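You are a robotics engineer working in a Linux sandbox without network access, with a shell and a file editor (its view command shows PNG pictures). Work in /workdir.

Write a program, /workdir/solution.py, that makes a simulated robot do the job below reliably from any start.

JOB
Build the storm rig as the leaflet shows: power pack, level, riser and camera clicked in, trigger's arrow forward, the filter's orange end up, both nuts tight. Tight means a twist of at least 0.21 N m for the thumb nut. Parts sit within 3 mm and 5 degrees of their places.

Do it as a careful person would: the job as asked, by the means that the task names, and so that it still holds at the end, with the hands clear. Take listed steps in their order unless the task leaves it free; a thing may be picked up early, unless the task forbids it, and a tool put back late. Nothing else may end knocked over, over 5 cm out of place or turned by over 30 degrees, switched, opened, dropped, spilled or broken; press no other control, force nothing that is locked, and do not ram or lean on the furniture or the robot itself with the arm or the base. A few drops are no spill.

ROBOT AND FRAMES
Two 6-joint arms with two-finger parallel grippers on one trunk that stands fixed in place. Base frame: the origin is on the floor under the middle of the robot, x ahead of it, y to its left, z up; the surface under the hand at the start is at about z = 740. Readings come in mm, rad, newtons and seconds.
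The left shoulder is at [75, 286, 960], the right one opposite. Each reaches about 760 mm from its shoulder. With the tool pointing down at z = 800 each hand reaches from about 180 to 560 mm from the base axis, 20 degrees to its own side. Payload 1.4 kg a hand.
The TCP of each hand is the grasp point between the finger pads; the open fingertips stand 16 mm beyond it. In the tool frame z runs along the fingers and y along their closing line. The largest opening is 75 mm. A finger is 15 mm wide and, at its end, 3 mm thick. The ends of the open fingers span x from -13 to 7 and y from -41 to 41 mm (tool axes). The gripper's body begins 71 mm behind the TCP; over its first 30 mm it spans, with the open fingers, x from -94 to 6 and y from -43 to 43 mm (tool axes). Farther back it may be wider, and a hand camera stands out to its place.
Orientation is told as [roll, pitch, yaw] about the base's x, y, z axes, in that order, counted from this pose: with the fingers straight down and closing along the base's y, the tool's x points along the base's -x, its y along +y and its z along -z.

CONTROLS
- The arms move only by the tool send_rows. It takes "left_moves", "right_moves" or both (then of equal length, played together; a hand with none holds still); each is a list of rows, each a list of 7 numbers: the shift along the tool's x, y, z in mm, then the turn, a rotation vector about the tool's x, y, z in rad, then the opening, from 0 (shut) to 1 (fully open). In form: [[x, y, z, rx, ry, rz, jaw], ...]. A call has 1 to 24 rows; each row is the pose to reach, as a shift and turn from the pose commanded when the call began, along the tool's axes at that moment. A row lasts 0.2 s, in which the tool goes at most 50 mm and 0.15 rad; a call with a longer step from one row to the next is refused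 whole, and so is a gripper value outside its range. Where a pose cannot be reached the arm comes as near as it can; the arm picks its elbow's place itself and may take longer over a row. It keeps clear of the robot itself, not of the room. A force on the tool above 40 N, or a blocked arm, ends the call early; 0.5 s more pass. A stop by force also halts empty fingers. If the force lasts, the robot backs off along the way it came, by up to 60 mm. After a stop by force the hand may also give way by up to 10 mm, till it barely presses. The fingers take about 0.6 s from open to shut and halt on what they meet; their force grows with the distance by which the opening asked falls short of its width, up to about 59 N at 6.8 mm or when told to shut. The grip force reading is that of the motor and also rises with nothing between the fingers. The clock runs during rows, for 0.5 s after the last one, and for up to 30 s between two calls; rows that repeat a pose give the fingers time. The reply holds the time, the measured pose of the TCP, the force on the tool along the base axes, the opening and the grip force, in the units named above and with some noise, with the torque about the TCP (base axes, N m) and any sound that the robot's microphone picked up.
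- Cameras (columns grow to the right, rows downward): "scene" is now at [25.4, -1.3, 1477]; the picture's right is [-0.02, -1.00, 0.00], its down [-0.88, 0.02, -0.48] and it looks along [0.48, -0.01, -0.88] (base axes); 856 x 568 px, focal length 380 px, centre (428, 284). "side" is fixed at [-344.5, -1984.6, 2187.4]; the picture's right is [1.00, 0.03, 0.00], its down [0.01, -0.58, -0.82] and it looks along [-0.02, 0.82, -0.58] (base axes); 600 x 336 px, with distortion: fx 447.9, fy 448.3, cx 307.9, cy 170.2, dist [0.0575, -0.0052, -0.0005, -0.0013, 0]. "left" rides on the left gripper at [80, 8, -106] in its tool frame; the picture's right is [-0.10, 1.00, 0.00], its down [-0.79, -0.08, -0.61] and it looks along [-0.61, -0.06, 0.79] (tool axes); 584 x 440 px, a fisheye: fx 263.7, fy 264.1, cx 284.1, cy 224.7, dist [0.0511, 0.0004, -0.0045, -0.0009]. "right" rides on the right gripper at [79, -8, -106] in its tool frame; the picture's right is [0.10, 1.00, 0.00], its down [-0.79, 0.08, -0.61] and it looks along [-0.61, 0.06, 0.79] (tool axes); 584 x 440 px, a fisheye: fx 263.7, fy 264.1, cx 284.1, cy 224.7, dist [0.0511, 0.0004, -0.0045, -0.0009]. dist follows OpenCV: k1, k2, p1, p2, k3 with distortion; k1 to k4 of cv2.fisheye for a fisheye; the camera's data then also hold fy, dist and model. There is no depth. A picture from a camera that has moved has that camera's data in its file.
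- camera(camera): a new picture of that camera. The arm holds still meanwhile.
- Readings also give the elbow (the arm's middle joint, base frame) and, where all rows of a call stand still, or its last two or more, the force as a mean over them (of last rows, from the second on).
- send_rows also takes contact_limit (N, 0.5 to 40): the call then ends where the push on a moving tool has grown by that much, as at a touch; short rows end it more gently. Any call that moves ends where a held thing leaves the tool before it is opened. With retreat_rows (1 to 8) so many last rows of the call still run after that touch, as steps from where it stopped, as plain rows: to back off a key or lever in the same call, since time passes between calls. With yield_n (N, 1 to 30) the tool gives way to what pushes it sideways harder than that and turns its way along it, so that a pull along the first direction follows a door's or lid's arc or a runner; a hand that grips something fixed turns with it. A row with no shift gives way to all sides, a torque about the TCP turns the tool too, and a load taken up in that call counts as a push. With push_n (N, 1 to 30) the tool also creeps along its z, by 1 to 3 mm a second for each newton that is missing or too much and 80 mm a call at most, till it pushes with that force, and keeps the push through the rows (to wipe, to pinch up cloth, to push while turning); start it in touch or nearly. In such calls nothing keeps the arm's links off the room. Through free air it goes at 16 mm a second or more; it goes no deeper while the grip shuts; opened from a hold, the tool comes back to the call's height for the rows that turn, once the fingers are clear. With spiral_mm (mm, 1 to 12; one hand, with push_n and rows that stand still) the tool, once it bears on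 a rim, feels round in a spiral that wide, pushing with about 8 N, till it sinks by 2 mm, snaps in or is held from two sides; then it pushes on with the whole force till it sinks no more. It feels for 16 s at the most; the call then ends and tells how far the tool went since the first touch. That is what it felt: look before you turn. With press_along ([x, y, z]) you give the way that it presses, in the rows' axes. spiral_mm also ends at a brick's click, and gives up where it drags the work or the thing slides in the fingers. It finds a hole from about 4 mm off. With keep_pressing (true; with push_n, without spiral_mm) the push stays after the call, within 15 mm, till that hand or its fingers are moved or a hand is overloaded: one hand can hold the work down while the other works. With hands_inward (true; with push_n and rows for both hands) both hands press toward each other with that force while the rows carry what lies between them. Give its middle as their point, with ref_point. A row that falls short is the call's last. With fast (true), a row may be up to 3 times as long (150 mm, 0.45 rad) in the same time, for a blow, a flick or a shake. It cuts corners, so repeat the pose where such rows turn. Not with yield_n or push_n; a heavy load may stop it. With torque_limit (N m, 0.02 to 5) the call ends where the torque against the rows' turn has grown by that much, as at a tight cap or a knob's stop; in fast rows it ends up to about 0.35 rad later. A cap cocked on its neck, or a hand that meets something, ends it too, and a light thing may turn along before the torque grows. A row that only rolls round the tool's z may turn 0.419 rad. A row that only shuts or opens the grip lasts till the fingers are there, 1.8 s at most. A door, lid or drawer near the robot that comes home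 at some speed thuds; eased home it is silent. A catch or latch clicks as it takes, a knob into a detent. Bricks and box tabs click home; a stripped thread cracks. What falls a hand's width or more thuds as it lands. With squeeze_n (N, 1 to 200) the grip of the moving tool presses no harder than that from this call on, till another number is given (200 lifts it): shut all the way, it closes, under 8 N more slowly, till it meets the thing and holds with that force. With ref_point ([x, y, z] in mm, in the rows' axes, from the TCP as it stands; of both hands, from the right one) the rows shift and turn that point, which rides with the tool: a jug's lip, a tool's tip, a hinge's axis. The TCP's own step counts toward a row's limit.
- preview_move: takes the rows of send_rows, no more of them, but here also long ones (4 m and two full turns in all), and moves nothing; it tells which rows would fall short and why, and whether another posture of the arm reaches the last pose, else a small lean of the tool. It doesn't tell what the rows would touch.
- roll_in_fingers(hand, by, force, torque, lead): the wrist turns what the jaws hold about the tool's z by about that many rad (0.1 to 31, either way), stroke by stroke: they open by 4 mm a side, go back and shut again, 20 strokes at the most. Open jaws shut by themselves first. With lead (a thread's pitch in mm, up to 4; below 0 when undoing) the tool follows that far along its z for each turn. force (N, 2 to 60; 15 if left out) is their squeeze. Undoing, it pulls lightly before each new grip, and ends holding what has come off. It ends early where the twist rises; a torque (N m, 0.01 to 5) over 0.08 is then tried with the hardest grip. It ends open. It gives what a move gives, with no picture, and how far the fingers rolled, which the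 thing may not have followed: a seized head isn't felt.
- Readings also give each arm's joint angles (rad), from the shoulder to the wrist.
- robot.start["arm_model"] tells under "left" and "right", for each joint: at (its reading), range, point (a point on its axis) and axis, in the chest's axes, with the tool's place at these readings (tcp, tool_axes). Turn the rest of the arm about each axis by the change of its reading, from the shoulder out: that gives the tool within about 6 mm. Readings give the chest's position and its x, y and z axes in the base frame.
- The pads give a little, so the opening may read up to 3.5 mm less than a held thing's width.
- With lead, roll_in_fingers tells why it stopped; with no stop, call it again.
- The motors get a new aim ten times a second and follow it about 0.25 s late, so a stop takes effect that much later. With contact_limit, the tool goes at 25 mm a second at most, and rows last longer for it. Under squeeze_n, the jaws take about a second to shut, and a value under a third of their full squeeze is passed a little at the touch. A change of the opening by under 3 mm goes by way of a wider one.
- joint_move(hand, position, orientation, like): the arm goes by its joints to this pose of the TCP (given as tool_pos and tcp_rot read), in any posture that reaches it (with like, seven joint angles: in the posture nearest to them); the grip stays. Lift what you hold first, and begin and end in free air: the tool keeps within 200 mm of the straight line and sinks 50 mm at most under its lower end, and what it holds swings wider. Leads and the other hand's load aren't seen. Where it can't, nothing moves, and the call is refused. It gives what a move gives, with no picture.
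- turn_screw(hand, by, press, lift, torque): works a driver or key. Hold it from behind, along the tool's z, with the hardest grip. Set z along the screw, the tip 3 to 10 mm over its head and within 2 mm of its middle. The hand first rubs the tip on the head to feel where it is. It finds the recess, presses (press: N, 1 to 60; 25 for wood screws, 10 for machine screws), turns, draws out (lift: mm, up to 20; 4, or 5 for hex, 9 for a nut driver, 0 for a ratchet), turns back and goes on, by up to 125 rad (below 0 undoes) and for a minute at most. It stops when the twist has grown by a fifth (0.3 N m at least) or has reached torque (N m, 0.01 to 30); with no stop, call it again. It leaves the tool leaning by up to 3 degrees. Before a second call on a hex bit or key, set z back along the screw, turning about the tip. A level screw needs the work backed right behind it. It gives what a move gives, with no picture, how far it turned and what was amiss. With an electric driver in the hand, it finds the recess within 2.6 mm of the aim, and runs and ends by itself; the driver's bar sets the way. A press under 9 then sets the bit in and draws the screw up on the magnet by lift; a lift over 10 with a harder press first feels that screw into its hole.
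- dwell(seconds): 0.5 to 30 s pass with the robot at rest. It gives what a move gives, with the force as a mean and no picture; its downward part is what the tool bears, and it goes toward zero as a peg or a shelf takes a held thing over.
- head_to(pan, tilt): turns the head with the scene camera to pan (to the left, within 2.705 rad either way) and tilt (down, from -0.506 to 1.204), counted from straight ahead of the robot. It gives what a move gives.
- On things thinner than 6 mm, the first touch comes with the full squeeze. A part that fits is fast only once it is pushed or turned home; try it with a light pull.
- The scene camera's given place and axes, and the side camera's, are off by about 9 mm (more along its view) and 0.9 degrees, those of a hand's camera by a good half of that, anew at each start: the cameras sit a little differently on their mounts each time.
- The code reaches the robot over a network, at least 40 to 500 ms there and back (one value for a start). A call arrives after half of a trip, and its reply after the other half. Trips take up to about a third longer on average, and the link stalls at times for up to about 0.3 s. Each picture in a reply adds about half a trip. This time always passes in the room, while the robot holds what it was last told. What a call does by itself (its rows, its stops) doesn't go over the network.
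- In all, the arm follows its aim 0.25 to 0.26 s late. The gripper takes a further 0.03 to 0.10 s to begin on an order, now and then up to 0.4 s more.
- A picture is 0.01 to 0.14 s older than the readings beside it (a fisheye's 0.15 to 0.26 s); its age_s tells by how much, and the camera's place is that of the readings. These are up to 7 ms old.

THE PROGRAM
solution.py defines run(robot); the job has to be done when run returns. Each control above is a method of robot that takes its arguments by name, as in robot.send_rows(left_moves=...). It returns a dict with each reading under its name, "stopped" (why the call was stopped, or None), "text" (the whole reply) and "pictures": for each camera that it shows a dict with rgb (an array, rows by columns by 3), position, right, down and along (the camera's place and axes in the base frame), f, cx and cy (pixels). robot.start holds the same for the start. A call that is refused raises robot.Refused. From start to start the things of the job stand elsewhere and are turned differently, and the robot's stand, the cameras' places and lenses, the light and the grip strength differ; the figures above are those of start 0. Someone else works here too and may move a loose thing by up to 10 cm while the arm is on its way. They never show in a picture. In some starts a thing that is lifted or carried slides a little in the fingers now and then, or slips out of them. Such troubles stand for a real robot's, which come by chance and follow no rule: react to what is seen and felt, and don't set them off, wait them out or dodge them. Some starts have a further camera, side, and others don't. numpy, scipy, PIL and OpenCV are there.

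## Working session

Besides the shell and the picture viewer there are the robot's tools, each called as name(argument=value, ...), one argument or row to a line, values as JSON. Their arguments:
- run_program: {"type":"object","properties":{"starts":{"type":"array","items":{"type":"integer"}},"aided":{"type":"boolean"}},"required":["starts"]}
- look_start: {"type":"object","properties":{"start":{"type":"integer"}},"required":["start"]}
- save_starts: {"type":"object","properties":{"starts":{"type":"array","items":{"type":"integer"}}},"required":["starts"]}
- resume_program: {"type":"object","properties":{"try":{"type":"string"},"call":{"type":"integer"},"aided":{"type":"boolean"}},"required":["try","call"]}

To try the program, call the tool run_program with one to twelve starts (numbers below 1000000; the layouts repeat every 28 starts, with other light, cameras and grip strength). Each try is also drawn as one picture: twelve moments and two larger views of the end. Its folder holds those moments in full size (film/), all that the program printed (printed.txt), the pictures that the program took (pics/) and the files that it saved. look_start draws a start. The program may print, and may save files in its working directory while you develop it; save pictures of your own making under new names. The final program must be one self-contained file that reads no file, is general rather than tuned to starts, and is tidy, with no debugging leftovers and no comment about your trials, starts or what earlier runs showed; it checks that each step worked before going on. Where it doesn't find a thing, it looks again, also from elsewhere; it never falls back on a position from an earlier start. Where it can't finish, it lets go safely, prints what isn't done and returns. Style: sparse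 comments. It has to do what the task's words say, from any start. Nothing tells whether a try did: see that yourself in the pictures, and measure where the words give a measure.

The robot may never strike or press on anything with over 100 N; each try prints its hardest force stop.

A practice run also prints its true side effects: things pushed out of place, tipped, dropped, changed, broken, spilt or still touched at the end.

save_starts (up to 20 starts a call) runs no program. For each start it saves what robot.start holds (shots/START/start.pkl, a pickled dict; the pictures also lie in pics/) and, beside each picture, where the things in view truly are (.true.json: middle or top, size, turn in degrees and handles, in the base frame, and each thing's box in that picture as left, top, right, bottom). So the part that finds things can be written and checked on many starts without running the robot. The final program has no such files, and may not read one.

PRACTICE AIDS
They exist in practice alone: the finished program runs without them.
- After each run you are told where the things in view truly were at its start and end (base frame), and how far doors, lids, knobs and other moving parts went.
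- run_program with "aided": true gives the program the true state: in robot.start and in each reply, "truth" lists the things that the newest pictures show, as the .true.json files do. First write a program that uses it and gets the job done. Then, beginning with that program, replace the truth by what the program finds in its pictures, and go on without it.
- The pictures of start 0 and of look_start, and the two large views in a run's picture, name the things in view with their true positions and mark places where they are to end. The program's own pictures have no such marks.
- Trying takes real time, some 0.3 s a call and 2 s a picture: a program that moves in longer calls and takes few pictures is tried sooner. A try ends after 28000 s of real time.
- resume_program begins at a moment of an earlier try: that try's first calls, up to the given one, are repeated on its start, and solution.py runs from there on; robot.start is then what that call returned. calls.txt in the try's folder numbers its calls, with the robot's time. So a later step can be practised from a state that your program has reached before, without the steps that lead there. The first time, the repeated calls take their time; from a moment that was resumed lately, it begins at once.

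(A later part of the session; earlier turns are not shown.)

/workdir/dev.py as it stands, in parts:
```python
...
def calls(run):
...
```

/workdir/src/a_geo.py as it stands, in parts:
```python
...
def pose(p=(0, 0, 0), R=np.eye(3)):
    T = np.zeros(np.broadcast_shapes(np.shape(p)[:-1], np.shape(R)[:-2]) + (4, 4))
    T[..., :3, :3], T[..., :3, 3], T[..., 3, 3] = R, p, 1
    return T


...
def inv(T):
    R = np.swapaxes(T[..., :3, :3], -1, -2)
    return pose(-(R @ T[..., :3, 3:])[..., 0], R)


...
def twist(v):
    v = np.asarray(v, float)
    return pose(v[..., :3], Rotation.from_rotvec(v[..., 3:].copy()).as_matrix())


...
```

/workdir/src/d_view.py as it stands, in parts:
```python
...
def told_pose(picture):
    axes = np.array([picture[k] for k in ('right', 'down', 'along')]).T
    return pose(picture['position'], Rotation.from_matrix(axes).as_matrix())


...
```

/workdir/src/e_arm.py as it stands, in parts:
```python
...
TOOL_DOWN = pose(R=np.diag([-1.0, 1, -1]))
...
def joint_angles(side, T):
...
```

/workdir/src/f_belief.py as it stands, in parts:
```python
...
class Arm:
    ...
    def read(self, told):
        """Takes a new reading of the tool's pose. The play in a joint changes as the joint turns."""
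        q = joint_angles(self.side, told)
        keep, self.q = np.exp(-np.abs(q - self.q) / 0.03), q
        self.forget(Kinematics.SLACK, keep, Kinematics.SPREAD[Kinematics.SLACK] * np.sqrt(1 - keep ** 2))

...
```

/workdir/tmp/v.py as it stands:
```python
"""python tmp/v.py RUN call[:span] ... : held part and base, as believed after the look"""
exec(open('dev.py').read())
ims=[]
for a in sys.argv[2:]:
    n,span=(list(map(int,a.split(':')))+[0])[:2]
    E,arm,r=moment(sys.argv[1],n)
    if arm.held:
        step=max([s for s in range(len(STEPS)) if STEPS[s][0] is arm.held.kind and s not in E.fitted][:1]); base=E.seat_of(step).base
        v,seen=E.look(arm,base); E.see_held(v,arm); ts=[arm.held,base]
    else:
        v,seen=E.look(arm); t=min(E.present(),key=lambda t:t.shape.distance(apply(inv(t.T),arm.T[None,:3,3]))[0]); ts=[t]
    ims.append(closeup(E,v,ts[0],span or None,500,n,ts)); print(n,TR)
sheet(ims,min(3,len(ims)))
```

```bash
cd /workdir && for s in 2 3; do python show.py "026_start$s" 0 | cut -c1-200 | grep -v -E ' (aimed|lowered|seen|stroke) ' | tail -70; done
```

```text
== 026_start2
26 plate [434.1 -125.2] -92.6 [387. -140.] -75.0 []
38 strain [-32.5 -0.8 5.9 -0.1 -7.4 -1.4]
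42 aside thumb nut 0.6
59 step 0 bubble level right 0.0 1.0 False
81 r 8 {'push_n': 12} [371.4 -236.9 772.7] F [-1. -0. 14.] w 23.2 heard: snap
85 left [-0.1 0.3 -0.2] ['snap']
85 step 1 power pack left 50.0 5.2 False
114 l 8 {'push_n': 12} [460. -125.4 786.9] F [-9. 9. 12.] w 38.1 heard: snap
118 left [0.3 0.1 -0.6] ['snap']
118 step 2 round weight left 20.0 2.4 False
151 left [0.1 0.1 -0.9] []
151 drag round weight [50. 0. 0.] 1.0
169 step 3 round weight left 44.0 6.2 False
206 left [0.3 0.1 -0.2] []
206 step 4 camera riser right 0.0 1.0 False
210 PRINT Setback: the camera riser does not stand as expected.
212 step 4 camera riser right 10.0 2.5 False
239 r 8 {'push_n': 12} [396.5 -134.7 802.9] F [1. -1. 12.] w 65.6 heard: snap
243 left [0.1 0. 0.5] ['snap']
243 step 5 silver camera right 20.0 1.2 False
269 r 8 {'push_n': 12} [421.9 -172.8 865.6] F [4. 1. 8.] w 41.9 heard: snap
273 left [-0.2 -0.2 0.1] ['snap']
273 step 6 lightning trigger right 20.0 2.3 False
296 left [-0.2 0.2 -0.4] []
296 step 7 filter holder right 0.0 1.3 False
325 left [-0.1 0. -0.3] []
325 step 8 square dark filter right 0.0 1.5 False
349 left [-0. 0.3 0.1] []
349 step 9 tall graduated filter right 10.0 1.4 False
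378 left [0. -0.2 -0. ] []
378 step 10 roof post left 60.0 6.8 False
411 left [0. 0. 0.] []
411 step 11 roof post left 20.0 0.3 False
439 left [-0.2 0.2 -0.9] []
439 step 12 rain roof left 38.0 0.9 False
469 left [0. 0.1 0.1] []
469 step 13 thumb nut right 0.0 1.3 False
501 spiral [-0.7 -2.8 6. ]
505 left [-0.2 -0.2 7.8] []
608 snug [0.0, 0.08, 0.04, 0.12, 0.16, 0.2, 0.2, 0.25, 0.28, 0.28, 0.35]
611 step 14 thumb nut right 0.0 3.3 False
639 left [-0.5 0.1 7.2] []
739 snug [0.06, 0.1, 0.11, 0.12, 0.15, 0.18, 0.19, 0.22, 0.3, 0.33, 0.36]
744 PRINT The storm rig is built.
== 026_start3
28 plate [428.4 -211.5] -85.2 [375. -20.] -75.0 ['rain roof']
28 aside rain roof 0.1
57 strain [-5.7 -15.7 10.6 4.4 -1.5 -0.4]
61 aside thumb nut 0.7
84 step 0 bubble level right 0.0 1.6 False
105 r 8 {'push_n': 12} [347.1 -129.3 773.1] F [-1. -0. 14.] w 23.4 heard: snap
109 left [-0.1 0.2 -0.1] ['snap']
109 step 1 power pack right 20.0 8.7 True
128 step 1 power pack right 10.0 0.5 False
154 r 8 {'push_n': 12} [441.1 -13.1 784.7] F [5. 4. 13.] w 38.4 heard: snap
158 left [-0.3 0.1 -0.6] ['snap']
158 step 2 round weight left 0.0 1.8 False
192 left [-0.5 0.1 -0.3] []
192 drag round weight [-49.5 7.1 0. ] 0.9
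208 PRINT Setback: the left arm fell short of its way.
210 PRINT Setback: the left arm fell short of its way.
212 drag round weight [-49.4 -7.9 0. ] 0.9
233 step 3 round weight left 49.0 13.7 True
256 step 3 round weight right 0.0 1.7 False
285 left [-0.1 -0.2 0. ] []
285 step 4 camera riser right 0.0 0.9 False
311 r 8 {'push_n': 12} [376.9 -29.4 802.4] F [2. 3. 12.] w 65.7 heard: snap
315 left [-0.1 -0. 0.4] ['snap']
315 step 5 silver camera right 10.0 1.0 False
342 r 8 {'push_n': 12} [398.9 -56.8 869.1] F [4. 2. 9.] w 42.0 heard: snap
346 left [-0. -0.1 0.4] ['snap']
346 step 6 lightning trigger right 33.0 12.8 True
366 step 6 lightning trigger right 20.0 0.3 False
395 left [-0.1 0.2 -0.3] []
395 step 7 filter holder right 10.0 1.5 False
403 PRINT Setback: the filter holder slipped out of the fingers.
405 step 7 filter holder right 20.0 3.1 False
437 left [0.4 0.1 0.6] []
437 step 8 square dark filter right 20.0 1.7 False
469 left [0. 0. -0.1] []
469 step 9 tall graduated filter right 30.0 1.5 False
498 left [0. 0.2 0.3] []
498 step 10 roof post left 30.0 0.5 False
528 spiral [7.3 3.4 -3. ]
533 left [0.1 0. 0.9] []
533 step 11 roof post left 20.0 0.2 False
557 spiral [1. 0.9 33.9]
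561 PRINT Setback: the roof post did not go home.
580 PRINT Setback: the roof post did not go home.
597 spiral [0.6 -2.2 26.3]
602 PRINT Setback: the roof post did not go home.
617 spiral [2.3 -0.6 0.8]
622 left [-0.1 0. 0.8] []
622 step 11 roof post left 30.0 5.0 False
653 left [-0.2 -0. -2.4] []
653 step 12 rain roof left 20.0 0.2 False
682 left [-0. 0.2 0.3] []
682 step 13 thumb nut left 0.0 0.6 False
684 PRINT Setback: the thumb nut does not stand as expected.
687 step 13 thumb nut left 0.0 3.6 False
719 left [-0.3 0.2 8. ] []
823 snug [0.0, 0.09, 0.15, 0.14, 0.19, 0.27, 0.29, 0.35]
826 step 14 thumb nut right 0.0 1.3 False
847 left [-0.1 -0.6 8. ] []
944 snug [0.04, 0.07, 0.17, 0.1, 0.2, 0.14, 0.2, 0.23, 0.26, 0.34, 0.33]
949 PRINT The storm rig is built.
```

```bash
cd /workdir && python show.py "026_start3" 3 398 406 | cut -c1-250; python show.py "026_start3" 3 545 600 | cut -c1-250; cat > tmp/tr.py <<'E'
"""python tmp/tr.py RUN call... : truth of things in the reply of a call"""
exec(open('dev.py').read())
L=calls(sys.argv[1]); want=sys.argv[2]
for name,kw,r,t in L:
    if name=='note' or 'refused' in r: continue
    if r['no'] in map(int,sys.argv[3:]):
        for t in r.get('truth',[]):
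            if want in t['name']: print(r['no'],{k:v for k,v in t.items() if k not in('box','boxes')})
E
python tmp/tr.py 026_start4 pack 116 127 130 151 153 164 166
```

```text
== 026_start3
398 r 6  [348.4 -553.9 857.3] F [-0. 0. 1.] w 26.1 
399 look hold0.88/1 stan0.81/1 filt0.97/1 filt0.95/0
400 r 7 {'contact_limit': 14} [350.2 -557.3 831.1] F [-1. 0. 1.] w 26.1 
401 r 1  [350.2 -557.3 831.1] F [-0. 0. 2.] w 7.5 
402 r 5  [350.6 -556.8 848.3] F [1. -0. -2.] w 7.5 
403 r 20  [358.9 -514.9 979.5] F [-2. 0. -1.] w 0.0 stopped in row 8 (right hand): the held thing left the tool; the commanded pose is now the measured one
403 PRINT Setback: the filter holder slipped out of the fingers.
404 r 13  [76.7 -534.5 1006.2] F [-0. -1. 1.] w 75.0 
405 survey plat0.85/2 roof0.99/9 leaf0.89/12 nut0.93/3 nut0.85/0 +hold
405 step 7 filter holder right 20.0 3.1 False
406 r 14  [344.6 -554.1 882.8] F [-2. 1. -1.] w 25.8 
== 026_start3
545 l 3  [333.1 42.3 983.2] F [2. -2. -0.] w 15.3 
546 look plat0.71/4 stan0.62/1
546 held post0.73/1
547 l 4  [332.5 41.8 980.2] F [-1. 0. -1.] w 15.3 
548 l 3  [332.4 41.2 979.9] F [-1. 0. -0.] w 15.3 
549 l 3  [332. 40.7 979.8] F [2. -1. 4.] w 15.3 
550 l 3  [332.9 41.8 979.9] F [0. -1. 6.] w 15.3 
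551 look plat0.72/2 stan0.63/2
551 held post0.72/0
551 aimed [1.4 -0.3 36.2]
552 l 3  [332.6 42.3 979.4] F [-2. 1. 6.] w 15.3 
553 l 3  [332.9 42.5 979.2] F [-1. 0. 8.] w 15.3 
554 l 3  [333.1 41.7 978.7] F [-2. 2. 6.] w 15.3 
555 l 3  [332.1 41.4 979. ] F [1. 0. 10.] w 15.3 
556 l 15 {'contact_limit': 6} [331.2 41.6 979.8] F [-2. 2. 1.] w 15.3 stopped in row 3 (left hand): the force on the tool changed by as much as was asked; the commanded pose now lies on the row's line, as far along as the tool got
556 lowered [0.9 -1.4 35.2]
557 l 6 {'push_n': 10, 'spiral_mm': 3} [334.2 43.6 978.6] F [-2. 2. 9.] w 15.3 the left tool went since the first touch: [1.1, 1.0, -0.1]
557 spiral [1. 0.9 33.9]
558 l 8 {'push_n': 12} [334.2 43.9 978.4] F [-1. 1. 13.] w 15.3 
559 look plat0.71/4 stan0.63/1
559 held post0.78/4
559 seen [5. 0.9 35.8]
560 l 3  [334.8 43.5 979.7] F [-3. 2. 0.] w 15.3 
561 l 3  [334. 45.3 982.9] F [-2. 1. -1.] w 15.3 
561 PRINT Setback: the roof post did not go home.
562 l 4  [334. 43.4 995.6] F [-1. 1. -2.] w 15.3 
563 look plat0.70/6 stan0.65/1
563 held post0.75/1
564 l 5  [331.1 42.2 981.5] F [1. 0. 0.] w 15.3 
565 l 3  [333.4 41.4 980.9] F [-1. 0. -0.] w 15.3 
566 look plat0.73/1 stan0.63/1
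566 held post0.76/0
567 l 3  [333.1 42.3 975.4] F [2. -1. 0.] w 15.3 
568 l 3  [333.1 42.2 976.7] F [-1. 1. -2.] w 15.3 
569 l 3  [331.9 40.9 977.1] F [-2. 0. -2.] w 15.3 
570 l 3  [331.8 41.1 978.7] F [2. -2. -0.] w 15.3 
571 look plat0.73/4 stan0.64/1
571 held post0.75/0
571 aimed [-1. 0.4 35.6]
572 l 3  [332.2 41.1 978.2] F [-2. 2. -0.] w 15.3 
573 l 3  [332.2 40.7 977.8] F [-1. 2. -1.] w 15.3 
574 l 3  [333.2 40.8 977.1] F [-2. 2. 0.] w 15.3 
575 l 3  [331.9 40.3 975.8] F [2. -0. -0.] w 15.3 
576 l 14 {'contact_limit': 6} [331.3 40.4 947.7] F [0. -0. 2.] w 15.3 stopped in row 12 (left hand): the force on the tool changed by as much as was asked; the commanded pose now lies on the row's line, as far along as the tool got
576 lowered [-2.4 -0.8 4.4]
577 l 8 {'push_n': 12} [330.9 40.4 946.2] F [1. 0. 13.] w 15.3 
578 look plat0.72/5 stan0.62/1
578 held post0.78/1
578 seen [-2.3 0. 4.4]
579 l 7  [332.3 39.7 978.6] F [0. 0. -1.] w 15.3 
580 l 3  [330.2 40.3 984.5] F [1. -0. -1.] w 15.3 
580 PRINT Setback: the roof post did not go home.
581 l 20  [560.1 211.9 987.9] F [1. -0. 0.] w 15.3 
582 look stan0.46/3 !nut0.12/2 FOUND nut 8mm 79deg
582 held post0.84/2
583 l 5  [559.7 212.7 968.6] F [5. -1. 3.] w 15.3 
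584 l 3  [561.5 212.6 970.8] F [4. -2. 0.] w 15.3 
585 l 3  [562.9 212.7 975.5] F [-4. 1. -2.] w 15.3 
586 l 3  [559.2 213. 969.1] F [5. -1. 1.] w 15.3 
587 look !stan0.32/1 nut0.92/2
587 held post0.79/1
588 l 4  [561.1 213.2 968.9] F [5. -0. 2.] w 15.3 
589 l 3  [561.1 213.2 968.6] F [1. -1. 1.] w 15.3 
590 l 3  [561.1 213.2 968.6] F [2. -0. -1.] w 15.3 
591 l 3  [561.1 212.8 968.5] F [-1. -0. -1.] w 15.3 
592 look !stan0.34/1 nut0.94/1
592 held post0.78/0
592 aimed [-0. -0.8 29.7]
593 l 3  [560.3 211.9 968.2] F [4. -0. 5.] w 15.3 
594 l 3  [560.3 211.9 968.2] F [3. -1. 6.] w 15.3 
595 l 3  [560.4 212.7 967.8] F [-3. 1. 2.] w 15.3 
596 l 13 {'contact_limit': 6} [560.2 212.7 967.8] F [-6. 2. -2.] w 15.3 stopped in row 3 (left hand): the force on the tool changed by as much as was asked; the commanded pose now lies on the row's line, as far along as the tool got
596 lowered [-0.3 0.5 28.1]
597 l 6 {'push_n': 10, 'spiral_mm': 3} [558.8 215.2 966.9] F [-5. 1. 5.] w 15.3 the left tool went since the first touch: [-0.6, 1.1, 0.0]
597 spiral [0.6 -2.2 26.3]
598 l 8 {'push_n': 12} [558.5 215.2 965.6] F [-4. 0. 12.] w 15.3 
599 look !stan0.34/11 nut0.93/7
599 held post0.79/0
599 seen [0.2 -4.7 27.7]
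600 l 4  [558.4 215.2 967.4] F [-5. 1. 1.] w 15.3 
116 {'name': 'power pack', 'centre': [594.0, -152.0, 760.0], 'size': [71.0, 39.0, 40.0], 'yaw': -178.0, 'tilt': 0, 'foot_top_z': [740.0, 780.0]}
127 {'name': 'power pack', 'centre': [561.0, -101.0, 759.0], 'size': [71.0, 39.0, 40.0], 'yaw': -107.0, 'tilt': 90, 'foot_top_z': [740.0, 779.0]}
130 {'name': 'power pack', 'centre': [561.0, -101.0, 759.0], 'size': [71.0, 39.0, 40.0], 'yaw': -107.0, 'tilt': 90, 'foot_top_z': [740.0, 779.0]}
151 {'name': 'power pack', 'centre': [405.0, 441.0, 759.0], 'size': [71.0, 39.0, 40.0], 'yaw': -96.0, 'tilt': 90, 'foot_top_z': [740.0, 779.0]}
153 {'name': 'power pack', 'centre': [405.0, 441.0, 759.0], 'size': [71.0, 39.0, 40.0], 'yaw': -96.0, 'tilt': 90, 'foot_top_z': [740.0, 779.0]}
164 {'name': 'power pack', 'centre': [393.0, 416.0, 759.0], 'size': [71.0, 39.0, 40.0], 'yaw': -93.0, 'tilt': 90, 'foot_top_z': [740.0, 779.0]}
166 {'name': 'power pack', 'centre': [393.0, 416.0, 759.0], 'size': [71.0, 39.0, 40.0], 'yaw': -93.0, 'tilt': 90, 'foot_top_z': [740.0, 779.0]}
```

```bash
cd /workdir
python show.py "026_start0" 3 205 244 | cut -c1-200; python tmp/v.py 026_start0 216:330 218:330 220:330
```

```text
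== 026_start0
205 l 4  [456.1 -123.5 796.8] F [-2. 2. -2.] w 48.2 
206 l 3  [458.1 -125.9 799.2] F [-4. 4. -1.] w 48.2 
207 l 3  [455.3 -123.5 794.3] F [5. -3. -3.] w 48.2 
208 l 3  [457.2 -125.5 798.5] F [-5. 3. -2.] w 48.2 
209 look plat0.63/4 stan0.64/22 rise0.57/2 filt0.56/2
209 held weig0.84/0
209 aimed [1.7 -0.8 27.8]
210 l 3  [457.5 -123.8 798. ] F [2. -0. -2.] w 48.2 
211 l 3  [457.3 -124.2 798.3] F [3. -2. -3.] w 48.2 
212 l 3  [458.7 -125.5 801. ] F [-3. 2. -2.] w 48.2 
213 l 3  [456.3 -124.4 797.2] F [-0. 0. -3.] w 48.2 
214 l 12 {'contact_limit': 6} [456.9 -123. 789.6] F [2. -1. -2.] w 48.2 stopped in row 5 (left hand): the force on the tool changed by as much as was asked; the commanded pose now lies on the row's li
214 lowered [-1.8 -0.2 18.8]
215 l 8 {'push_n': 12} [456.2 -124.5 767.4] F [-5. 7. 10.] w 48.2 
216 look !plat0.39/10 stan0.54/6 rise0.68/1 !filt0.38/1
216 held weig0.64/2
217 l 7  [457.4 -124.1 790.2] F [4. -2. -3.] w 48.2 
218 l 4  [456.4 -124.8 802.7] F [0. -1. -3.] w 48.2 
218 PRINT Setback: the ground plate does not stand as expected.
219 l 4  [457.3 -122.3 813.6] F [0. 0. -4.] w 48.2 
220 look stan0.63/5 rise0.77/3 filt0.58/1 plat0.61/1
220 held weig0.84/0
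220 PRINT Setback: the ground plate does not stand as expected.
221 l 20  [561. -16.8 781.2] F [-0. -1. 0.] w 48.2 
222 look 
222 held weig0.76/1
223 l 5  [563.9 -14.8 763.4] F [0. 0. -1.] w 48.2 
224 l 7 {'contact_limit': 5} [564.9 -15.4 759.3] F [3. -2. 0.] w 48.2 stopped in row 5 (left hand): the force on the tool changed by as much as was asked; the commanded pose now lies on the row's line
225 l 1  [565.1 -15.3 759.4] F [-2. 1. -0.] w 66.1 
226 l 7  [535. 13.5 794.3] F [2. -2. -1.] w 66.1 
227 look weig0.88/1
227 step 3 round weight left 38.0 0.9 False
228 l 14  [531.1 -16.3 807.1] F [-4. 3. 0.] w 68.0 
229 look weig0.94/3 rise0.79/4
230 l 4  [530.1 -15.1 797.5] F [-2. 2. 0.] w 68.0 
231 l 5  [547.1 -15.5 779.4] F [-3. 2. 1.] w 68.0 
232 look weig0.81/6
233 l 7 {'contact_limit': 14} [560.7 -17.6 759.6] F [-4. 2. 4.] w 68.0 
234 l 4 {'contact_limit': 14} [560.6 -16.8 759. ] F [1. -4. 9.] w 68.0 
235 l 4 {'contact_limit': 14} [560.8 -17. 759. ] F [-2. -1. 12.] w 68.0 
236 l 4 {'contact_limit': 14} [560.9 -16.5 758.6] F [-2. -3. 15.] w 68.0 
237 l 1  [561.1 -16.3 758.6] F [-8. 1. 11.] w 49.3 
238 l 5  [565.8 -8. 769. ] F [3. -2. -4.] w 49.3 
239 l 5  [563.4 -14.3 781. ] F [-2. 1. -3.] w 49.3 
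240 l 21  [459.2 -116.9 816. ] F [-3. 1. -1.] w 49.3 
241 look stan0.68/1 rise0.74/2 filt0.49/0 filt0.79/1 plat0.61/1
241 held weig0.85/2
241 PRINT Setback: the ground plate does not stand as expected.
242 l 4  [458.4 -118.1 817.9] F [-2. 4. -3.] w 49.3 
243 look stan0.72/0 rise0.65/1 filt0.50/1 filt0.80/1 plat0.65/1
243 held weig0.84/0
243 PRINT Setback: the ground plate does not stand as expected.
244 l 8  [443.7 -153.7 783.6] F [1. 0. -1.] w 49.3 
216 ['weig0.64/2']Traceback (most recent call last):
  File "/workdir/tmp/v.py", line 6, in <module>
    E,arm,r=moment(sys.argv[1],n)
            ~~~~~~^^^^^^^^^^^^^^^
  File "<string>", line 83, in moment
KeyError: 'camera'
```

View /workdir/tmp/m.png

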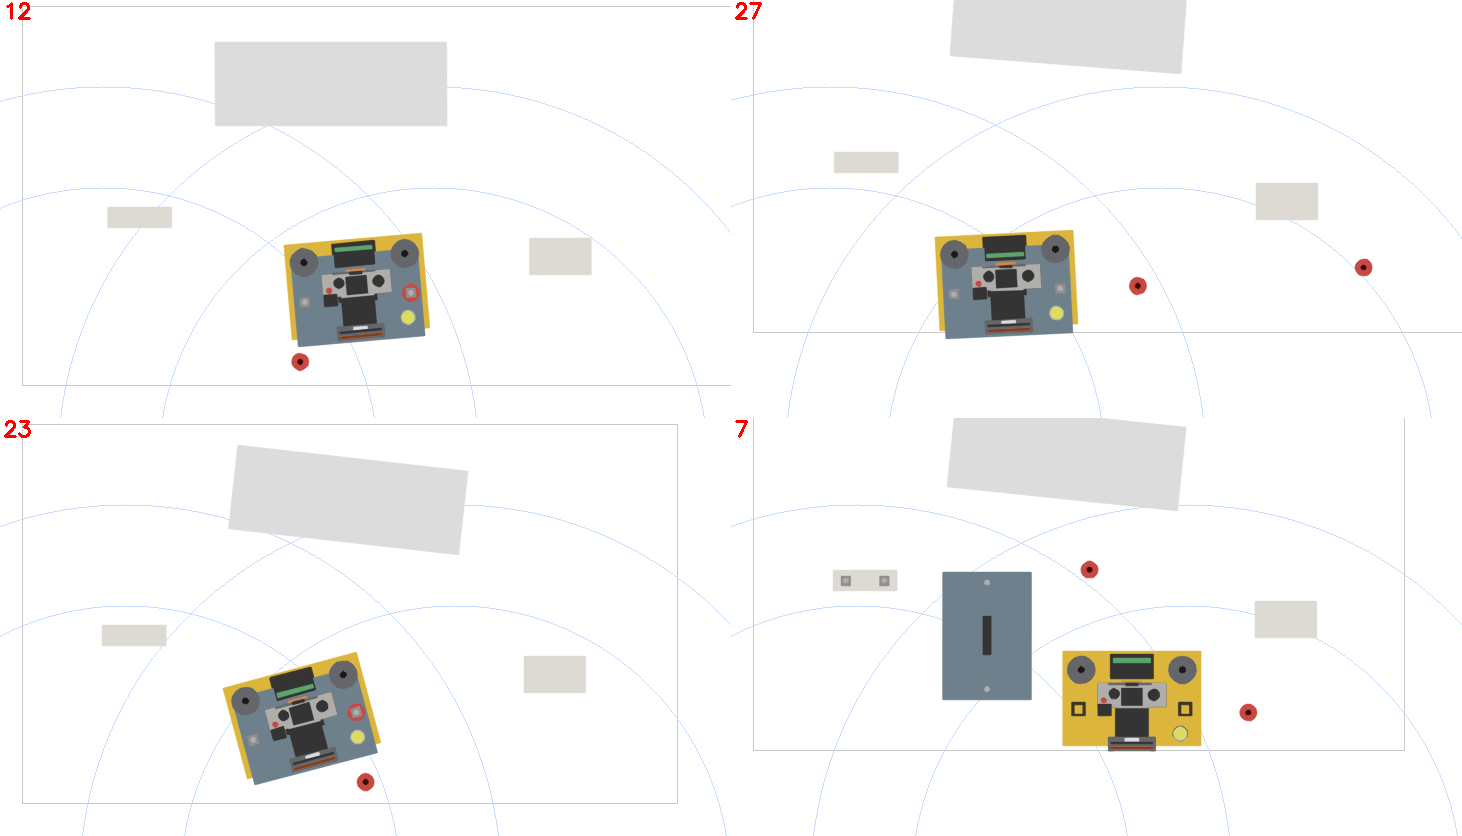

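```bash
cd /workdir && cat src/e_arm.py && cat > tmp/fr.py <<'E'
exec(open('dev.py').read())
import matplotlib; matplotlib.use('Agg'); import matplotlib.pyplot as plt
def series(run,side):
    name='right' if side>0 else 'left'; L=calls(run); out=[]; aim=None
    for nm,kw,r,t in L:
        if nm=='note' or 'refused' in r or name+'_tool_pos' not in r: continue
        T=pose(r[name+'_tool_pos'],Rotation.from_euler('xyz',r[name+'_tcp_rot']).as_matrix())@TOOL_DOWN
        q=joint_angles(side,T)
        if aim is None: aim=T
        if name+'_moves' in kw:
            aim=aim@twist(np.array(kw[name+'_moves'][-1][:6]))
            odd=bool(r['stopped']) or any(k in kw for k in('push_n',))
            out.append((r['no'],joint_angles(side,aim),q,odd,np.array(r[name+'_joint angles']),len(kw[name+'_moves'])))
            if odd: aim=T
    return out
if __name__=='__main__':
    S=series('026_start0',-1)
    for (n0,c0,q0,*_),(n,c,q,odd,ja,k) in zip(S,S[1:]):
        if 195<=n<=215: print(n,k,'dcmd',((c-c0)*1000).round(0),'dq',((q-q0)*1000).round(0),'err',((q-c)*1000).round(0),odd)
E
python tmp/fr.py
```

```text
# ---------------------------------------------------------------- arm model

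LIMITS = np.array([[-2.583, 3.019], [-1.536, 2.059], [0.45, 3.054], [-1.536, 1.536], [0.15, 2.99], [-2.059, 2.059]])
UPPER_ARM, FOREARM, ELBOW_BEND, WRIST = 264.0, np.hypot(60, 245), np.arctan2(60, 245), 74.0
FLANGE = pose((44, 0, 166.4))
TOOL_DOWN = pose(R=np.diag([-1.0, 1, -1]))
FULL_OPENING = 75.0
# Sections of a finger: z, back x, front x, thickness.
FINGER = np.array([(16, -5.3, 4.5, 2.9), (2, -17.8, 4.7, 5.2), (-14, -28.2, 5.6, 7.8), (-34, -41.1, 5.0, 16.9),
                   (-52, -57.1, 5.4, 23.9), (-62, -95, 7, 25), (-76, -95, 7, 25)])


def link_frames(side, q):
    """Frames of the upper arm, forearm, wrist and tool for joint angles (..., 6)."""
    q = np.moveaxis(q, -1, 0)
    upper = pose((60, -300 * side, 960)) @ spin(2, side * q[0]) @ pose((20, 0, 0)) @ spin(1, q[1])
    fore = upper @ pose((0, 0, UPPER_ARM)) @ spin(1, q[2])
    wrist = fore @ pose((-60, 0, 245)) @ spin(1, q[3]) @ pose((0, 0, WRIST))
    tool = wrist @ spin(0, side * q[4]) @ spin(1, q[5]) @ spin(0, -side * PI / 2) @ FLANGE
    return upper, fore, wrist, tool


def joint_angles(side, T):
    hand = T @ inv(FLANGE) @ spin(0, side * PI / 2)
    x, y, z = np.moveaxis(hand[..., :3, 3] - (60, -300 * side, 960), -1, 0)
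    heading = np.arctan2(y, x)
    M = spin(2, -heading) @ hand
    pitch = np.arctan2(side * M[..., 0, 1], side * M[..., 2, 1]) % (2 * PI)
    r, z = np.hypot(x, y) - 20 - WRIST * np.sin(pitch), z - WRIST * np.cos(pitch)
    elbow = np.arccos(np.clip((r * r + z * z - UPPER_ARM ** 2 - FOREARM ** 2) / (2 * UPPER_ARM * FOREARM), -1, 1))
    shoulder = np.arctan2(r, z) - np.arctan2(FOREARM * np.sin(elbow), UPPER_ARM + FOREARM * np.cos(elbow))
    return np.stack([side * heading, shoulder, elbow + ELBOW_BEND, pitch - shoulder - elbow - ELBOW_BEND,
                     np.arccos(np.clip(M[..., 1, 1], -1, 1)), np.arctan2(side * M[..., 1, 0], -side * M[..., 1, 2])], -1)


def joint_room(q):
    return np.minimum(q - LIMITS[:, 0], LIMITS[:, 1] - q).min(-1)


def levers(q):
    """How far the hand's weight acts from each joint, in units of 300 mm."""
    pitch = q[..., 1:4].sum(-1)
    wrist = (WRIST + 76 * np.sin(q[..., 4])) * np.sin(pitch)
    elbow = wrist + FOREARM * np.sin(q[..., 1] + q[..., 2] - ELBOW_BEND)
    roll = -76 * np.cos(q[..., 4]) * np.cos(pitch)
    return np.stack([0 * roll, elbow + UPPER_ARM * np.sin(q[..., 1]), elbow, wrist, roll, 0 * roll], -1) / 300


class Kinematics:
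    """The true pose of a tool for its joint readings."""
    OFFSET, SAG, BASE, TIP, SLACK, LOAD = (slice(k, k + 6) for k in range(0, 36, 6))
    MEAN = np.r_[np.zeros(6), 0, 0, 0.02, 0.03, 0.01, 0, np.zeros(6), 2.4, 0, -2.9, np.zeros(15)]
    SPREAD = np.r_[0.01, 0.01, 0.015, 0.035, 0.03, 0.04, 0, 0.01, 0.01, 0.015, 0.02, 0,
                   9, 4, 4, 0.008, 0.008, 0.003, 2, 1.5, 2, 0.005, 0.005, 0.005, np.full(6, 0.002), np.zeros(6)]

    def __init__(self, side, values):
        self.side, self.values = side, values
        root = pose((60, -300 * side, 960))
        self.base, self.tip = root @ twist(values[..., self.BASE]) @ inv(root), twist(values[..., self.TIP])

    def bend(self, q):
        v = self.values
        return v[..., self.OFFSET] + v[..., self.SLACK] + (v[..., self.SAG] + v[..., self.LOAD]) * levers(q)

    def frames(self, q):
        *links, tool = (self.base @ T for T in link_frames(self.side, q + self.bend(q)))
        return *links, tool @ self.tip

    def joints(self, T):
        true = joint_angles(self.side, inv(self.base) @ T @ inv(self.tip))
        return true - self.bend(true - self.bend(true - self.bend(true)))


def finger_shape(side, sections):
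    rings = [[(b, 0, z), (f, 0, z), (f, side * t, z), (b, side * 0.6 * t, z)][::side] for z, b, f, t in sections]
    return Shape([prism(BLACK, low, high) for high, low in zip(rings, rings[1:])])


FINGER_TIPS = {side: finger_shape(side, FINGER[:5]) for side in (-1, 1)}
FINGER_ROOTS = {side: finger_shape(side, np.array([(-49, -58, 8, 25), (-76, -95, 10, 28)])) for side in (-1, 1)}
GRIPPER_BODY = Shape([box(BLACK, (-95, 10), 92, (-125, -62))], 20)


def fingers(shapes, opening):
    return [(shape, pose((0, side * opening / 2, 0))) for side, shape in shapes.items()]


def finger_balls():
    balls = []
    for z in (14.5, 9, 2, -6, -15, -26, -39, -53, -68):
        back, front, thick = (np.interp(-z, -FINGER[:, 0], FINGER[:, k]) for k in (1, 2, 3))
        r, back = thick / 2, back - 3
        balls += [(x, r, z, r) for x in np.linspace(back + r, front + 1 - r, int((front - back) / (7 + r)) + 2)]
    return np.array(balls)


FINGER_BALLS = finger_balls()
# Balls (x, y, z, radius) that fill each link, in the link's frame.
HAND_BALLS = np.array([(x, y, -82, 16) for x in (-80, -55, -30, -7) for y in (-31, 0, 31)]
                      + [(-44, 0, z, 33) for z in (-105, -135, -166)]
                      + [(-82, 0, -108, 18), (5, 0, -120, 16), (30, 0, -120, 16), (55, 0, -120, 18), (88, 0, -118, 26)])
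WRIST_BALLS = np.array([(-72, 0, 0, 42), (-35, 0, -25, 35), (0, 0, -74, 45)])
FOREARM_BALLS = np.array([(0, 0, 0, 55), (-50, 0, 10, 58), (-50, 0, 55, 55), (-55, 0, 100, 50), (-60, 0, 145, 46),
                          (-60, 0, 190, 44)])
UPPER_BALLS = np.array([(0, 0, z, 45) for z in range(-90, 220, 50)])


def hand_balls(opening):
    finger = FINGER_BALLS + (0, opening / 2, 0, 0)
    return np.vstack([finger, finger * (1, -1, 1, 1), HAND_BALLS])


def segment_distance(X, a, b):
    """From points (n, m, 3) to the segments from a to b, each (3) or (n, 3)."""
    a, d = np.asarray(a, float)[..., None, :], (np.asarray(b, float) - a)[..., None, :]
    s = np.clip(((X - a) * d).sum(-1) / (d * d).sum(-1), 0, 1)
    return norm(X - a - s[..., None] * d)

Traceback (most recent call last):
  File "/workdir/tmp/fr.py", line 2, in <module>
    import matplotlib; matplotlib.use('Agg'); import matplotlib.pyplot as plt
    ^^^^^^^^^^^^^^^^^
ModuleNotFoundError: No module named 'matplotlib'
```

```bash
cd /workdir && sed -i '/matplotlib/d' tmp/fr.py && python tmp/fr.py; grep -n "def twist" -A8 src/a_geo.py; grep -n "def untwist" -A6 src/a_geo.py
```

```text
195 7 dcmd [   8.   99. -118.   17.    3.   10.] dq [   6.   95. -122.   24.   -1.    3.] err [ -2.  10.   5. -25. -11.   3.] False
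196 3 dcmd [ 2.  4.  2. -5.  4.  8.] dq [ 1.  5.  2. -2.  1. 11.] err [ -3.  11.   4. -22. -14.   7.] False
197 1 dcmd [0. 0. 0. 0. 0. 0.] dq [ -0.  -3.  10. -14.   3.   3.] err [ -3.   8.  14. -36. -11.  10.] False
198 5 dcmd [  0. -42.  -8.  50.   0.   0.] dq [  0. -30. -13.  78.  -1.  -1.] err [ -3.  20.   9.  -8. -12.   9.] False
199 4 dcmd [ -1. -13.   9. -30.   1.   0.] dq [ -1. -12.  12. -23.   2.   1.] err [ -3.  21.  12.  -1. -11.  10.] False
200 21 dcmd [ 157.  159. -527.  735. -505. -814.] dq [ 156.  136. -507.  708. -488. -810.] err [ -4.  -3.  32. -28.   5.  15.] False
202 5 dcmd [  0.  21.  39. -44. -30.  -3.] dq [  0.  22.  39. -40. -27.  -8.] err [ -3.  -1.  32. -24.   9.   9.] False
203 3 dcmd [  1.   3. -10.  -2.  -3.   8.] dq [  2.   2. -10.  -4.   0.   5.] err [ -3.  -3.  32. -26.  12.   7.] False
205 4 dcmd [ -2.   1.  17. -16.  -4.   4.] dq [ -3.   2.  15. -14.  -7.   5.] err [ -3.  -1.  30. -23.   9.   8.] False
206 3 dcmd [  1.   3. -10.   4.   1.  -1.] dq [  1.   7. -22.   7.  -1.   1.] err [ -4.   3.  18. -20.   8.  10.] False
207 3 dcmd [ 1. -4. 13. -3.  2. -2.] dq [  0.  -6.  30. -16.   1.  -0.] err [ -4.   1.  35. -33.   6.  12.] False
208 3 dcmd [  1.   3. -19.  13.   1.  -2.] dq [  1.   4. -24.  14.  -0.  -1.] err [ -4.   3.  30. -31.   5.  12.] False
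210 3 dcmd [-4. -5. 12. -5. -3. -3.] dq [-3. -2.  6. -0. -0. -1.] err [ -3.   5.  24. -27.   8.  15.] False
211 3 dcmd [ 0. -1.  0. -4. -3.  1.] dq [-0. -1.  2. -1. -4. -6.] err [ -4.   6.  25. -25.   7.   8.] False
212 3 dcmd [ 1. -0. -1. -2.  2.  6.] dq [  0.   2. -13.   6.   1.   0.] err [ -4.   8.  13. -16.   6.   2.] False
213 3 dcmd [ 0. -2. 13. -9.  1.  6.] dq [ 1. -1. 16. -9. -0.  8.] err [ -3.   9.  16. -16.   4.   4.] False
214 12 dcmd [  0.  44.  28. -76.   1.  -1.] dq [ -1.  10.   8. -14.   5.  -3.] err [ -4. -25.  -4.  45.   8.   3.] True
215 8 dcmd [ -4. -25.  -4.  45.   8.   3.] dq [  1.  43.   7. -50.  -8.   6.] err [  1.  43.   7. -50.  -8.   6.] True
64:def twist(v):
65-    v = np.asarray(v, float)
66-    return pose(v[..., :3], Rotation.from_rotvec(v[..., 3:].copy()).as_matrix())
67-
68-
69-def untwist(T):
70-    return np.concatenate([T[..., :3, 3], Rotation.from_matrix(T[..., :3, :3]).as_rotvec()], -1)
71-
72-
69:def untwist(T):
70-    return np.concatenate([T[..., :3, 3], Rotation.from_matrix(T[..., :3, :3]).as_rotvec()], -1)
71-
72-
73-def adjoint(T):
74-    R = T[:3, :3]
75-    return np.block([[R, np.cross(T[:3, 3], R.T).T], [np.zeros((3, 3)), R]])
```

```bash
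cd /workdir && cat > tmp/fr2.py <<'E'
exec(open('dev.py').read())
run,name,a,b=sys.argv[1],sys.argv[2],int(sys.argv[3]),int(sys.argv[4]); side=1 if name=='right' else -1
L=calls(run); mount=None; q0=None
for nm,kw,r,t in L:
    if nm=='note' or 'refused' in r: continue
    if name+'_tool_pos' in r:
        T=pose(r[name+'_tool_pos'],Rotation.from_euler('xyz',r[name+'_tcp_rot']).as_matrix())@TOOL_DOWN
        if mount is None: mount=inv(T)@told_pose(r['pictures'][name])
    elif name in r['pictures']: T=told_pose(r['pictures'][name])@inv(mount)
    else: continue
    q=joint_angles(side,T)
    if a<=r['no']<=b: print(r['no'],nm[:3],r.get('clock'),len(kw.get(name+'_moves',[])),T[:3,3].round(1),((q-q0)*1000).round(0),q.round(2), np.round(kw.get(name+'_moves',[[0]*3])[-1][:3],1))
    q0=q
E
python tmp/fr2.py 026_start0 left 199 221; python tmp/fr2.py 026_start3 left 540 592
```

```text
199 sen 448.5 4 [559.8 -13.2 775.7] [ -1. -12.  12. -23.   2.   1.] [ 0.53  0.98  1.36  0.05  1.39 -0.26] [-9.6  2.7 -2.6]
200 sen 453.6 21 [ 462.5 -122.5  819.4] [ 156.  136. -507.  708. -488. -810.] [ 0.68  1.12  0.85  0.76  0.9  -1.07] [ -41.  -147.6  -23.6]
201 cam None 0 [ 462.7 -123.8  819.9] [ 1.  4. -8.  2. -1.  2.] [ 0.69  1.12  0.84  0.76  0.9  -1.07] [0 0 0]
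202 sen 456.5 5 [ 455.6 -122.3  799.3] [ -1.  18.  48. -42. -26. -11.] [ 0.68  1.14  0.89  0.72  0.87 -1.08] [10.8 -7.2 15. ]
203 sen 457.8 3 [ 457.1 -125.   801.5] [  2.   2. -10.  -4.   0.   5.] [ 0.69  1.14  0.88  0.72  0.87 -1.08] [-2.4  1.7  0.2]
204 cam None 0 [ 457.  -126.2  802.2] [  1.   4. -11.   6.  -2.  -0.] [ 0.69  1.14  0.87  0.72  0.87 -1.08] [0 0 0]
205 sen 460.3 4 [ 456.1 -123.5  796.8] [ -4.  -2.  26. -20.  -5.   5.] [ 0.68  1.14  0.89  0.7   0.87 -1.07] [ 3.9 -1.2  2.2]
206 sen 461.6 3 [ 458.1 -125.9  799.2] [  1.   7. -22.   7.  -1.   1.] [ 0.68  1.15  0.87  0.71  0.87 -1.07] [-1.3  0.9  0.1]
207 sen 462.9 3 [ 455.3 -123.5  794.3] [  0.  -6.  30. -16.   1.  -0.] [ 0.68  1.14  0.9   0.7   0.87 -1.07] [ 1.5 -1.9  0.5]
208 sen 464.4 3 [ 457.2 -125.5  798.5] [  1.   4. -24.  14.  -0.  -1.] [ 0.68  1.15  0.88  0.71  0.87 -1.07] [-2.8  1.8 -1.8]
209 cam None 0 [ 457.3 -126.7  799.5] [ 1.  1. -6.  1.  0.  3.] [ 0.69  1.15  0.87  0.71  0.87 -1.07] [0 0 0]
210 sen 466.7 3 [ 457.5 -123.8  798. ] [-4. -4. 11. -1. -0. -4.] [ 0.68  1.15  0.88  0.71  0.87 -1.07] [ 1.6 -0.3 -1.1]
211 sen 468.0 3 [ 457.3 -124.2  798.3] [-0. -1.  2. -1. -4. -6.] [ 0.68  1.14  0.89  0.71  0.86 -1.08] [-1.3  0.5 -0. ]
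212 sen 469.3 3 [ 458.7 -125.5  801. ] [  0.   2. -13.   6.   1.   0.] [ 0.68  1.15  0.87  0.71  0.86 -1.08] [-0.7  0.5 -0.1]
213 sen 470.6 3 [ 456.3 -124.4  797.2] [ 1. -1. 16. -9. -0.  8.] [ 0.68  1.15  0.89  0.71  0.86 -1.07] [ 1.9 -1.5  1.2]
214 sen 472.2 12 [ 456.9 -123.   789.6] [ -1.  10.   8. -14.   5.  -3.] [ 0.68  1.16  0.9   0.69  0.87 -1.07] [20.  -0.4 19.8]
215 sen 474.6 8 [ 456.2 -124.5  767.4] [  1.  43.   7. -50.  -8.   6.] [ 0.68  1.2   0.9   0.64  0.86 -1.07] [0. 0. 0.]
216 cam None 0 [ 456.3 -125.5  767.8] [ 1.  3. -8.  4. -1.  1.] [ 0.68  1.2   0.9   0.64  0.86 -1.07] [0 0 0]
217 sen 486.0 7 [ 457.4 -124.1  790.2] [ -1. -31. -34.  72.   7.  -5.] [ 0.68  1.17  0.86  0.72  0.87 -1.07] [-25.    2.  -24.9]
218 sen 487.5 4 [ 456.4 -124.8  802.7] [  2. -25.  -0.  19.   1.   3.] [ 0.69  1.15  0.86  0.74  0.87 -1.07] [-11.    0.9  -8.9]
219 sen 489.0 4 [ 457.3 -122.3  813.6] [ -5. -27.  10.  13.  -1.  -2.] [ 0.68  1.12  0.87  0.75  0.87 -1.07] [-8.   0.9 -8.8]
220 cam None 0 [ 457.2 -123.5  814.2] [ 2.  1. -3. -1. -1.  3.] [ 0.68  1.12  0.87  0.75  0.87 -1.07] [0 0 0]
221 sen 496.9 20 [561.  -16.8 781.2] [-157. -149.  495. -710.  500.  807.] [ 0.53  0.97  1.36  0.04  1.37 -0.26] [122.1  67.7 -70.4]
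540 sen 1084.9 1 [559.3 217.6 938.2] [-2.  1.  3. -4. -5.  0.] [0.16 0.66 1.15 0.86 1.59 0.18] [0. 0. 0.]
541 sen 1087.1 8 [559.3 217.8 982.1] [  -0.   22. -212.  189.    0.   -0.] [0.16 0.68 0.94 1.05 1.59 0.17] [-20.2  -2.4 -39. ]
542 sen 1092.0 20 [335.7  46.9 994.7] [ 545. -540.  705. -109. -254. -729.] [ 0.7   0.14  1.64  0.94  1.34 -0.55] [ 198.9 -170.  -107.1]
543 cam None 0 [335.   46.7 994.8] [ 2. -1.  0.  1.  1.  2.] [ 0.7   0.14  1.64  0.94  1.34 -0.55] [0 0 0]
544 sen 1094.2 4 [332.9  43.8 982. ] [  4. -19.  80. -85. -11.  10.] [ 0.71  0.12  1.72  0.85  1.33 -0.54] [ 2.8 -4.3 12.2]
545 sen 1095.4 3 [333.1  42.3 983.2] [-0. -1. -2. -3. -6.  2.] [ 0.71  0.12  1.72  0.85  1.32 -0.54] [-1.9 -0.4 -0.3]
546 cam None 0 [332.3  42.  983.3] [ 3. -1.  1.  0.  2.  2.] [ 0.71  0.12  1.72  0.85  1.32 -0.54] [0 0 0]
547 sen 1097.5 4 [332.5  41.8 980.2] [ -4.   3.  10. -10.  -9.  -6.] [ 0.71  0.12  1.73  0.84  1.32 -0.55] [ 2.  -0.7  3.8]
548 sen 1098.8 3 [332.4  41.2 979.9] [ 3.  4. -5.  4.  3.  0.] [ 0.71  0.12  1.72  0.84  1.32 -0.55] [ 0.5 -0.3  0.9]
549 sen 1100.0 3 [332.   40.7 979.8] [ 4.  1. -1.  0.  6.  6.] [ 0.71  0.12  1.72  0.84  1.32 -0.54] [0.9 0.1 0.3]
550 sen 1101.3 3 [332.9  41.8 979.9] [-4. -0.  0.  0.  0.  0.] [ 0.71  0.12  1.72  0.85  1.32 -0.54] [1.2 0.8 0. ]
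551 cam None 0 [332.1  41.5 980.2] [ 2. -1. -0.  1.  2.  2.] [ 0.71  0.12  1.72  0.85  1.33 -0.54] [0 0 0]
552 sen 1103.3 3 [332.6  42.3 979.4] [ -3.  -5.  10. -10.  -2.  -2.] [ 0.71  0.12  1.73  0.84  1.32 -0.54] [1.9 0.4 1.6]
553 sen 1104.5 3 [332.9  42.5 979.2] [-1.  0.  0. -0. -0. -1.] [ 0.71  0.12  1.73  0.84  1.32 -0.54] [ 0.6 -0.   1.1]
554 sen 1105.8 3 [333.1  41.7 978.7] [  1.   9. -10.   8.   0.  -1.] [ 0.71  0.13  1.72  0.84  1.32 -0.54] [ 0.4 -0.3  0.9]
555 sen 1107.1 3 [332.1  41.4 979. ] [ 3. -5.  6. -4.  2.  0.] [ 0.71  0.12  1.73  0.84  1.33 -0.54] [ 0.7 -0.2  0. ]
556 sen 1108.3 15 [331.2  41.6 979.8] [ 1. -6.  5. -2.  0.  1.] [ 0.71  0.11  1.73  0.84  1.33 -0.54] [17.8 -0.5 31.9]
557 sen 1125.6 6 [334.2  43.6 978.6] [-13.   3.   1.  -2. -14. -23.] [ 0.7   0.12  1.74  0.84  1.31 -0.56] [0. 0. 0.]
558 sen 1127.8 8 [334.2  43.9 978.4] [-1. -2.  4. -3. -1.  3.] [ 0.7   0.12  1.74  0.83  1.31 -0.56] [0. 0. 0.]
559 cam None 0 [333.5  43.4 978.6] [ 3.  0. -2.  2.  3.  3.] [ 0.7   0.12  1.74  0.83  1.31 -0.56] [0 0 0]
560 sen 1129.9 3 [334.8  43.5 979.7] [ -3.   5. -11.   8.  -1.  -1.] [ 0.7   0.12  1.73  0.84  1.31 -0.56] [-3.   0.3 -5.4]
561 sen 1131.1 3 [334.   45.3 982.9] [  2.   3. -20.  29.   9.  -1.] [ 0.7   0.12  1.71  0.87  1.32 -0.56] [-2.7 -0.8 -4.9]
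562 sen 1132.6 4 [334.   43.4 995.6] [  9.   4. -56.  50.  13.  10.] [ 0.71  0.13  1.65  0.92  1.34 -0.55] [-8.1 -1.  -9.4]
563 cam None 0 [333.4  42.9 995.8] [ 2.  1. -2.  3.  1.  1.] [ 0.71  0.13  1.65  0.92  1.34 -0.55] [0 0 0]
564 sen 1135.1 5 [331.1  42.2 981.5] [  8.   8.  44. -39.   9.  11.] [ 0.72  0.14  1.69  0.88  1.35 -0.54] [ 5.5 -2.5 13.6]
565 sen 1136.3 3 [333.4  41.4 980.9] [ -5.   2.   3. -12.  -6.  -2.] [ 0.71  0.14  1.7   0.87  1.34 -0.54] [-1.4  1.1  0.9]
566 cam None 0 [332.7  40.9 981.3] [ 3.  1. -3.  3.  2.  2.] [ 0.72  0.14  1.69  0.88  1.34 -0.54] [0 0 0]
567 sen 1138.2 3 [333.1  42.3 975.4] [ -4.  -1.  25. -23.  -2.  -2.] [ 0.71  0.14  1.72  0.85  1.34 -0.54] [ 1.9 -0.6  3.3]
568 sen 1139.5 3 [333.1  42.2 976.7] [-1. -1. -3.  3. -2. -2.] [ 0.71  0.14  1.71  0.86  1.34 -0.54] [-2.3 -0.9 -1.5]
569 sen 1140.7 3 [331.9  40.9 977.1] [ 5. -0. -2.  1.  0.  1.] [ 0.72  0.14  1.71  0.86  1.34 -0.54] [-1.6 -0.8 -0.4]
570 sen 1142.0 3 [331.8  41.1 978.7] [ 0. -7.  3. -3.  1.  1.] [ 0.72  0.13  1.72  0.85  1.34 -0.54] [-0.5  0.7 -0.4]
571 cam None 0 [331.3  40.6 979.2] [ 2.  0. -2.  2.  2.  3.] [ 0.72  0.13  1.71  0.86  1.34 -0.54] [0 0 0]
572 sen 1143.8 3 [332.2  41.1 978.2] [-3.  0.  4. -5. -2. -1.] [ 0.72  0.13  1.72  0.85  1.34 -0.54] [0.1 0.4 1.8]
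573 sen 1145.0 3 [332.2  40.7 977.8] [ 0.  3. -2.  2. -2. -2.] [ 0.72  0.13  1.72  0.85  1.34 -0.54] [-0.6 -0.4  1. ]
574 sen 1146.5 3 [333.2  40.8 977.1] [-2.  8. -8.  7. -1.  1.] [ 0.72  0.14  1.71  0.86  1.34 -0.54] [-0.4 -0.2  0.5]
575 sen 1147.8 3 [331.9  40.3 975.8] [ 4. -2.  8. -6.  1. -0.] [ 0.72  0.14  1.72  0.85  1.34 -0.54] [-0.6 -1.1 -0.2]
576 sen 1150.9 14 [331.3  40.4 947.7] [   3.    9.  102. -111.    4.    1.] [ 0.72  0.15  1.82  0.74  1.34 -0.54] [15.3 -0.9 30.6]
577 sen 1153.2 8 [330.9  40.4 946.2] [ 1. -0.  6. -6.  0.  1.] [ 0.72  0.15  1.82  0.74  1.34 -0.54] [0. 0. 0.]
578 cam None 0 [330.   39.8 946.4] [ 4. -0. -1.  2.  3.  3.] [ 0.73  0.15  1.82  0.74  1.35 -0.53] [0 0 0]
579 sen 1156.0 7 [332.3  39.7 978.6] [  -4.   -4. -124.  129.   -2.   -4.] [ 0.72  0.14  1.7   0.87  1.34 -0.54] [-17.1   1.6 -33.5]
580 sen 1157.5 3 [330.2  40.3 984.5] [  3.  -8. -14.  22.   0.   1.] [ 0.72  0.13  1.68  0.89  1.34 -0.54] [-2.2 -1.2 -5.9]
581 sen 1162.5 20 [560.1 211.9 987.9] [-563.  550. -783.  175.  232.  705.] [0.16 0.69 0.9  1.06 1.58 0.17] [ 97.2 268.4 -40.1]
582 cam None 0 [560.2 211.9 988.2] [-0.  3. -6.  4. -1. -1.] [0.16 0.69 0.9  1.07 1.57 0.17] [0 0 0]
583 sen 1164.5 5 [559.7 212.7 968.6] [ -1.  -6.  85. -65.   4.   9.] [0.16 0.68 0.98 1.   1.58 0.18] [ 7.   2.1 14.9]
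584 sen 1165.8 3 [561.5 212.6 970.8] [  1.  -6.   6. -13.   5.  -0.] [0.16 0.68 0.99 0.99 1.58 0.18] [-2.8 -0.1 -2.1]
585 sen 1167.0 3 [562.9 212.7 975.5] [  1.   9. -33.  22.   4.   0.] [0.16 0.68 0.95 1.01 1.59 0.18] [-0.2  0.2 -1. ]
586 sen 1168.3 3 [559.2 213.  969.1] [  1.  -7.  33. -12.  -0.  -0.] [0.16 0.68 0.99 1.   1.59 0.18] [3.2 0.5 2.5]
587 cam None 0 [559.6 212.7 969.4] [ 1.  3. -7.  4.  0. -0.] [0.16 0.68 0.98 1.01 1.59 0.18] [0 0 0]
588 sen 1170.4 4 [561.1 213.2 968.9] [ -1.  -7.  17. -21.   0.  -4.] [0.16 0.67 1.   0.98 1.59 0.17] [-0.8 -0.2  1.5]
589 sen 1171.7 3 [561.1 213.2 968.6] [-1. -1.  2. -2. -2. -1.] [0.16 0.67 1.   0.98 1.59 0.17] [ 0.4 -0.7  0.4]
590 sen 1172.9 3 [561.1 213.2 968.6] [0. 0. 0. 0. 0. 0.] [0.16 0.67 1.   0.98 1.59 0.17] [ 0.2 -0.7  0.1]
591 sen 1174.2 3 [561.1 212.8 968.5] [-1.  2. -3.  2. -5.  1.] [0.16 0.67 1.   0.98 1.58 0.17] [ 0.2 -0.7  0.1]
592 cam None 0 [561.3 212.8 969.1] [ 0.  2. -6.  4.  0. -1.] [0.16 0.68 0.99 0.99 1.58 0.17] [0 0 0]
```

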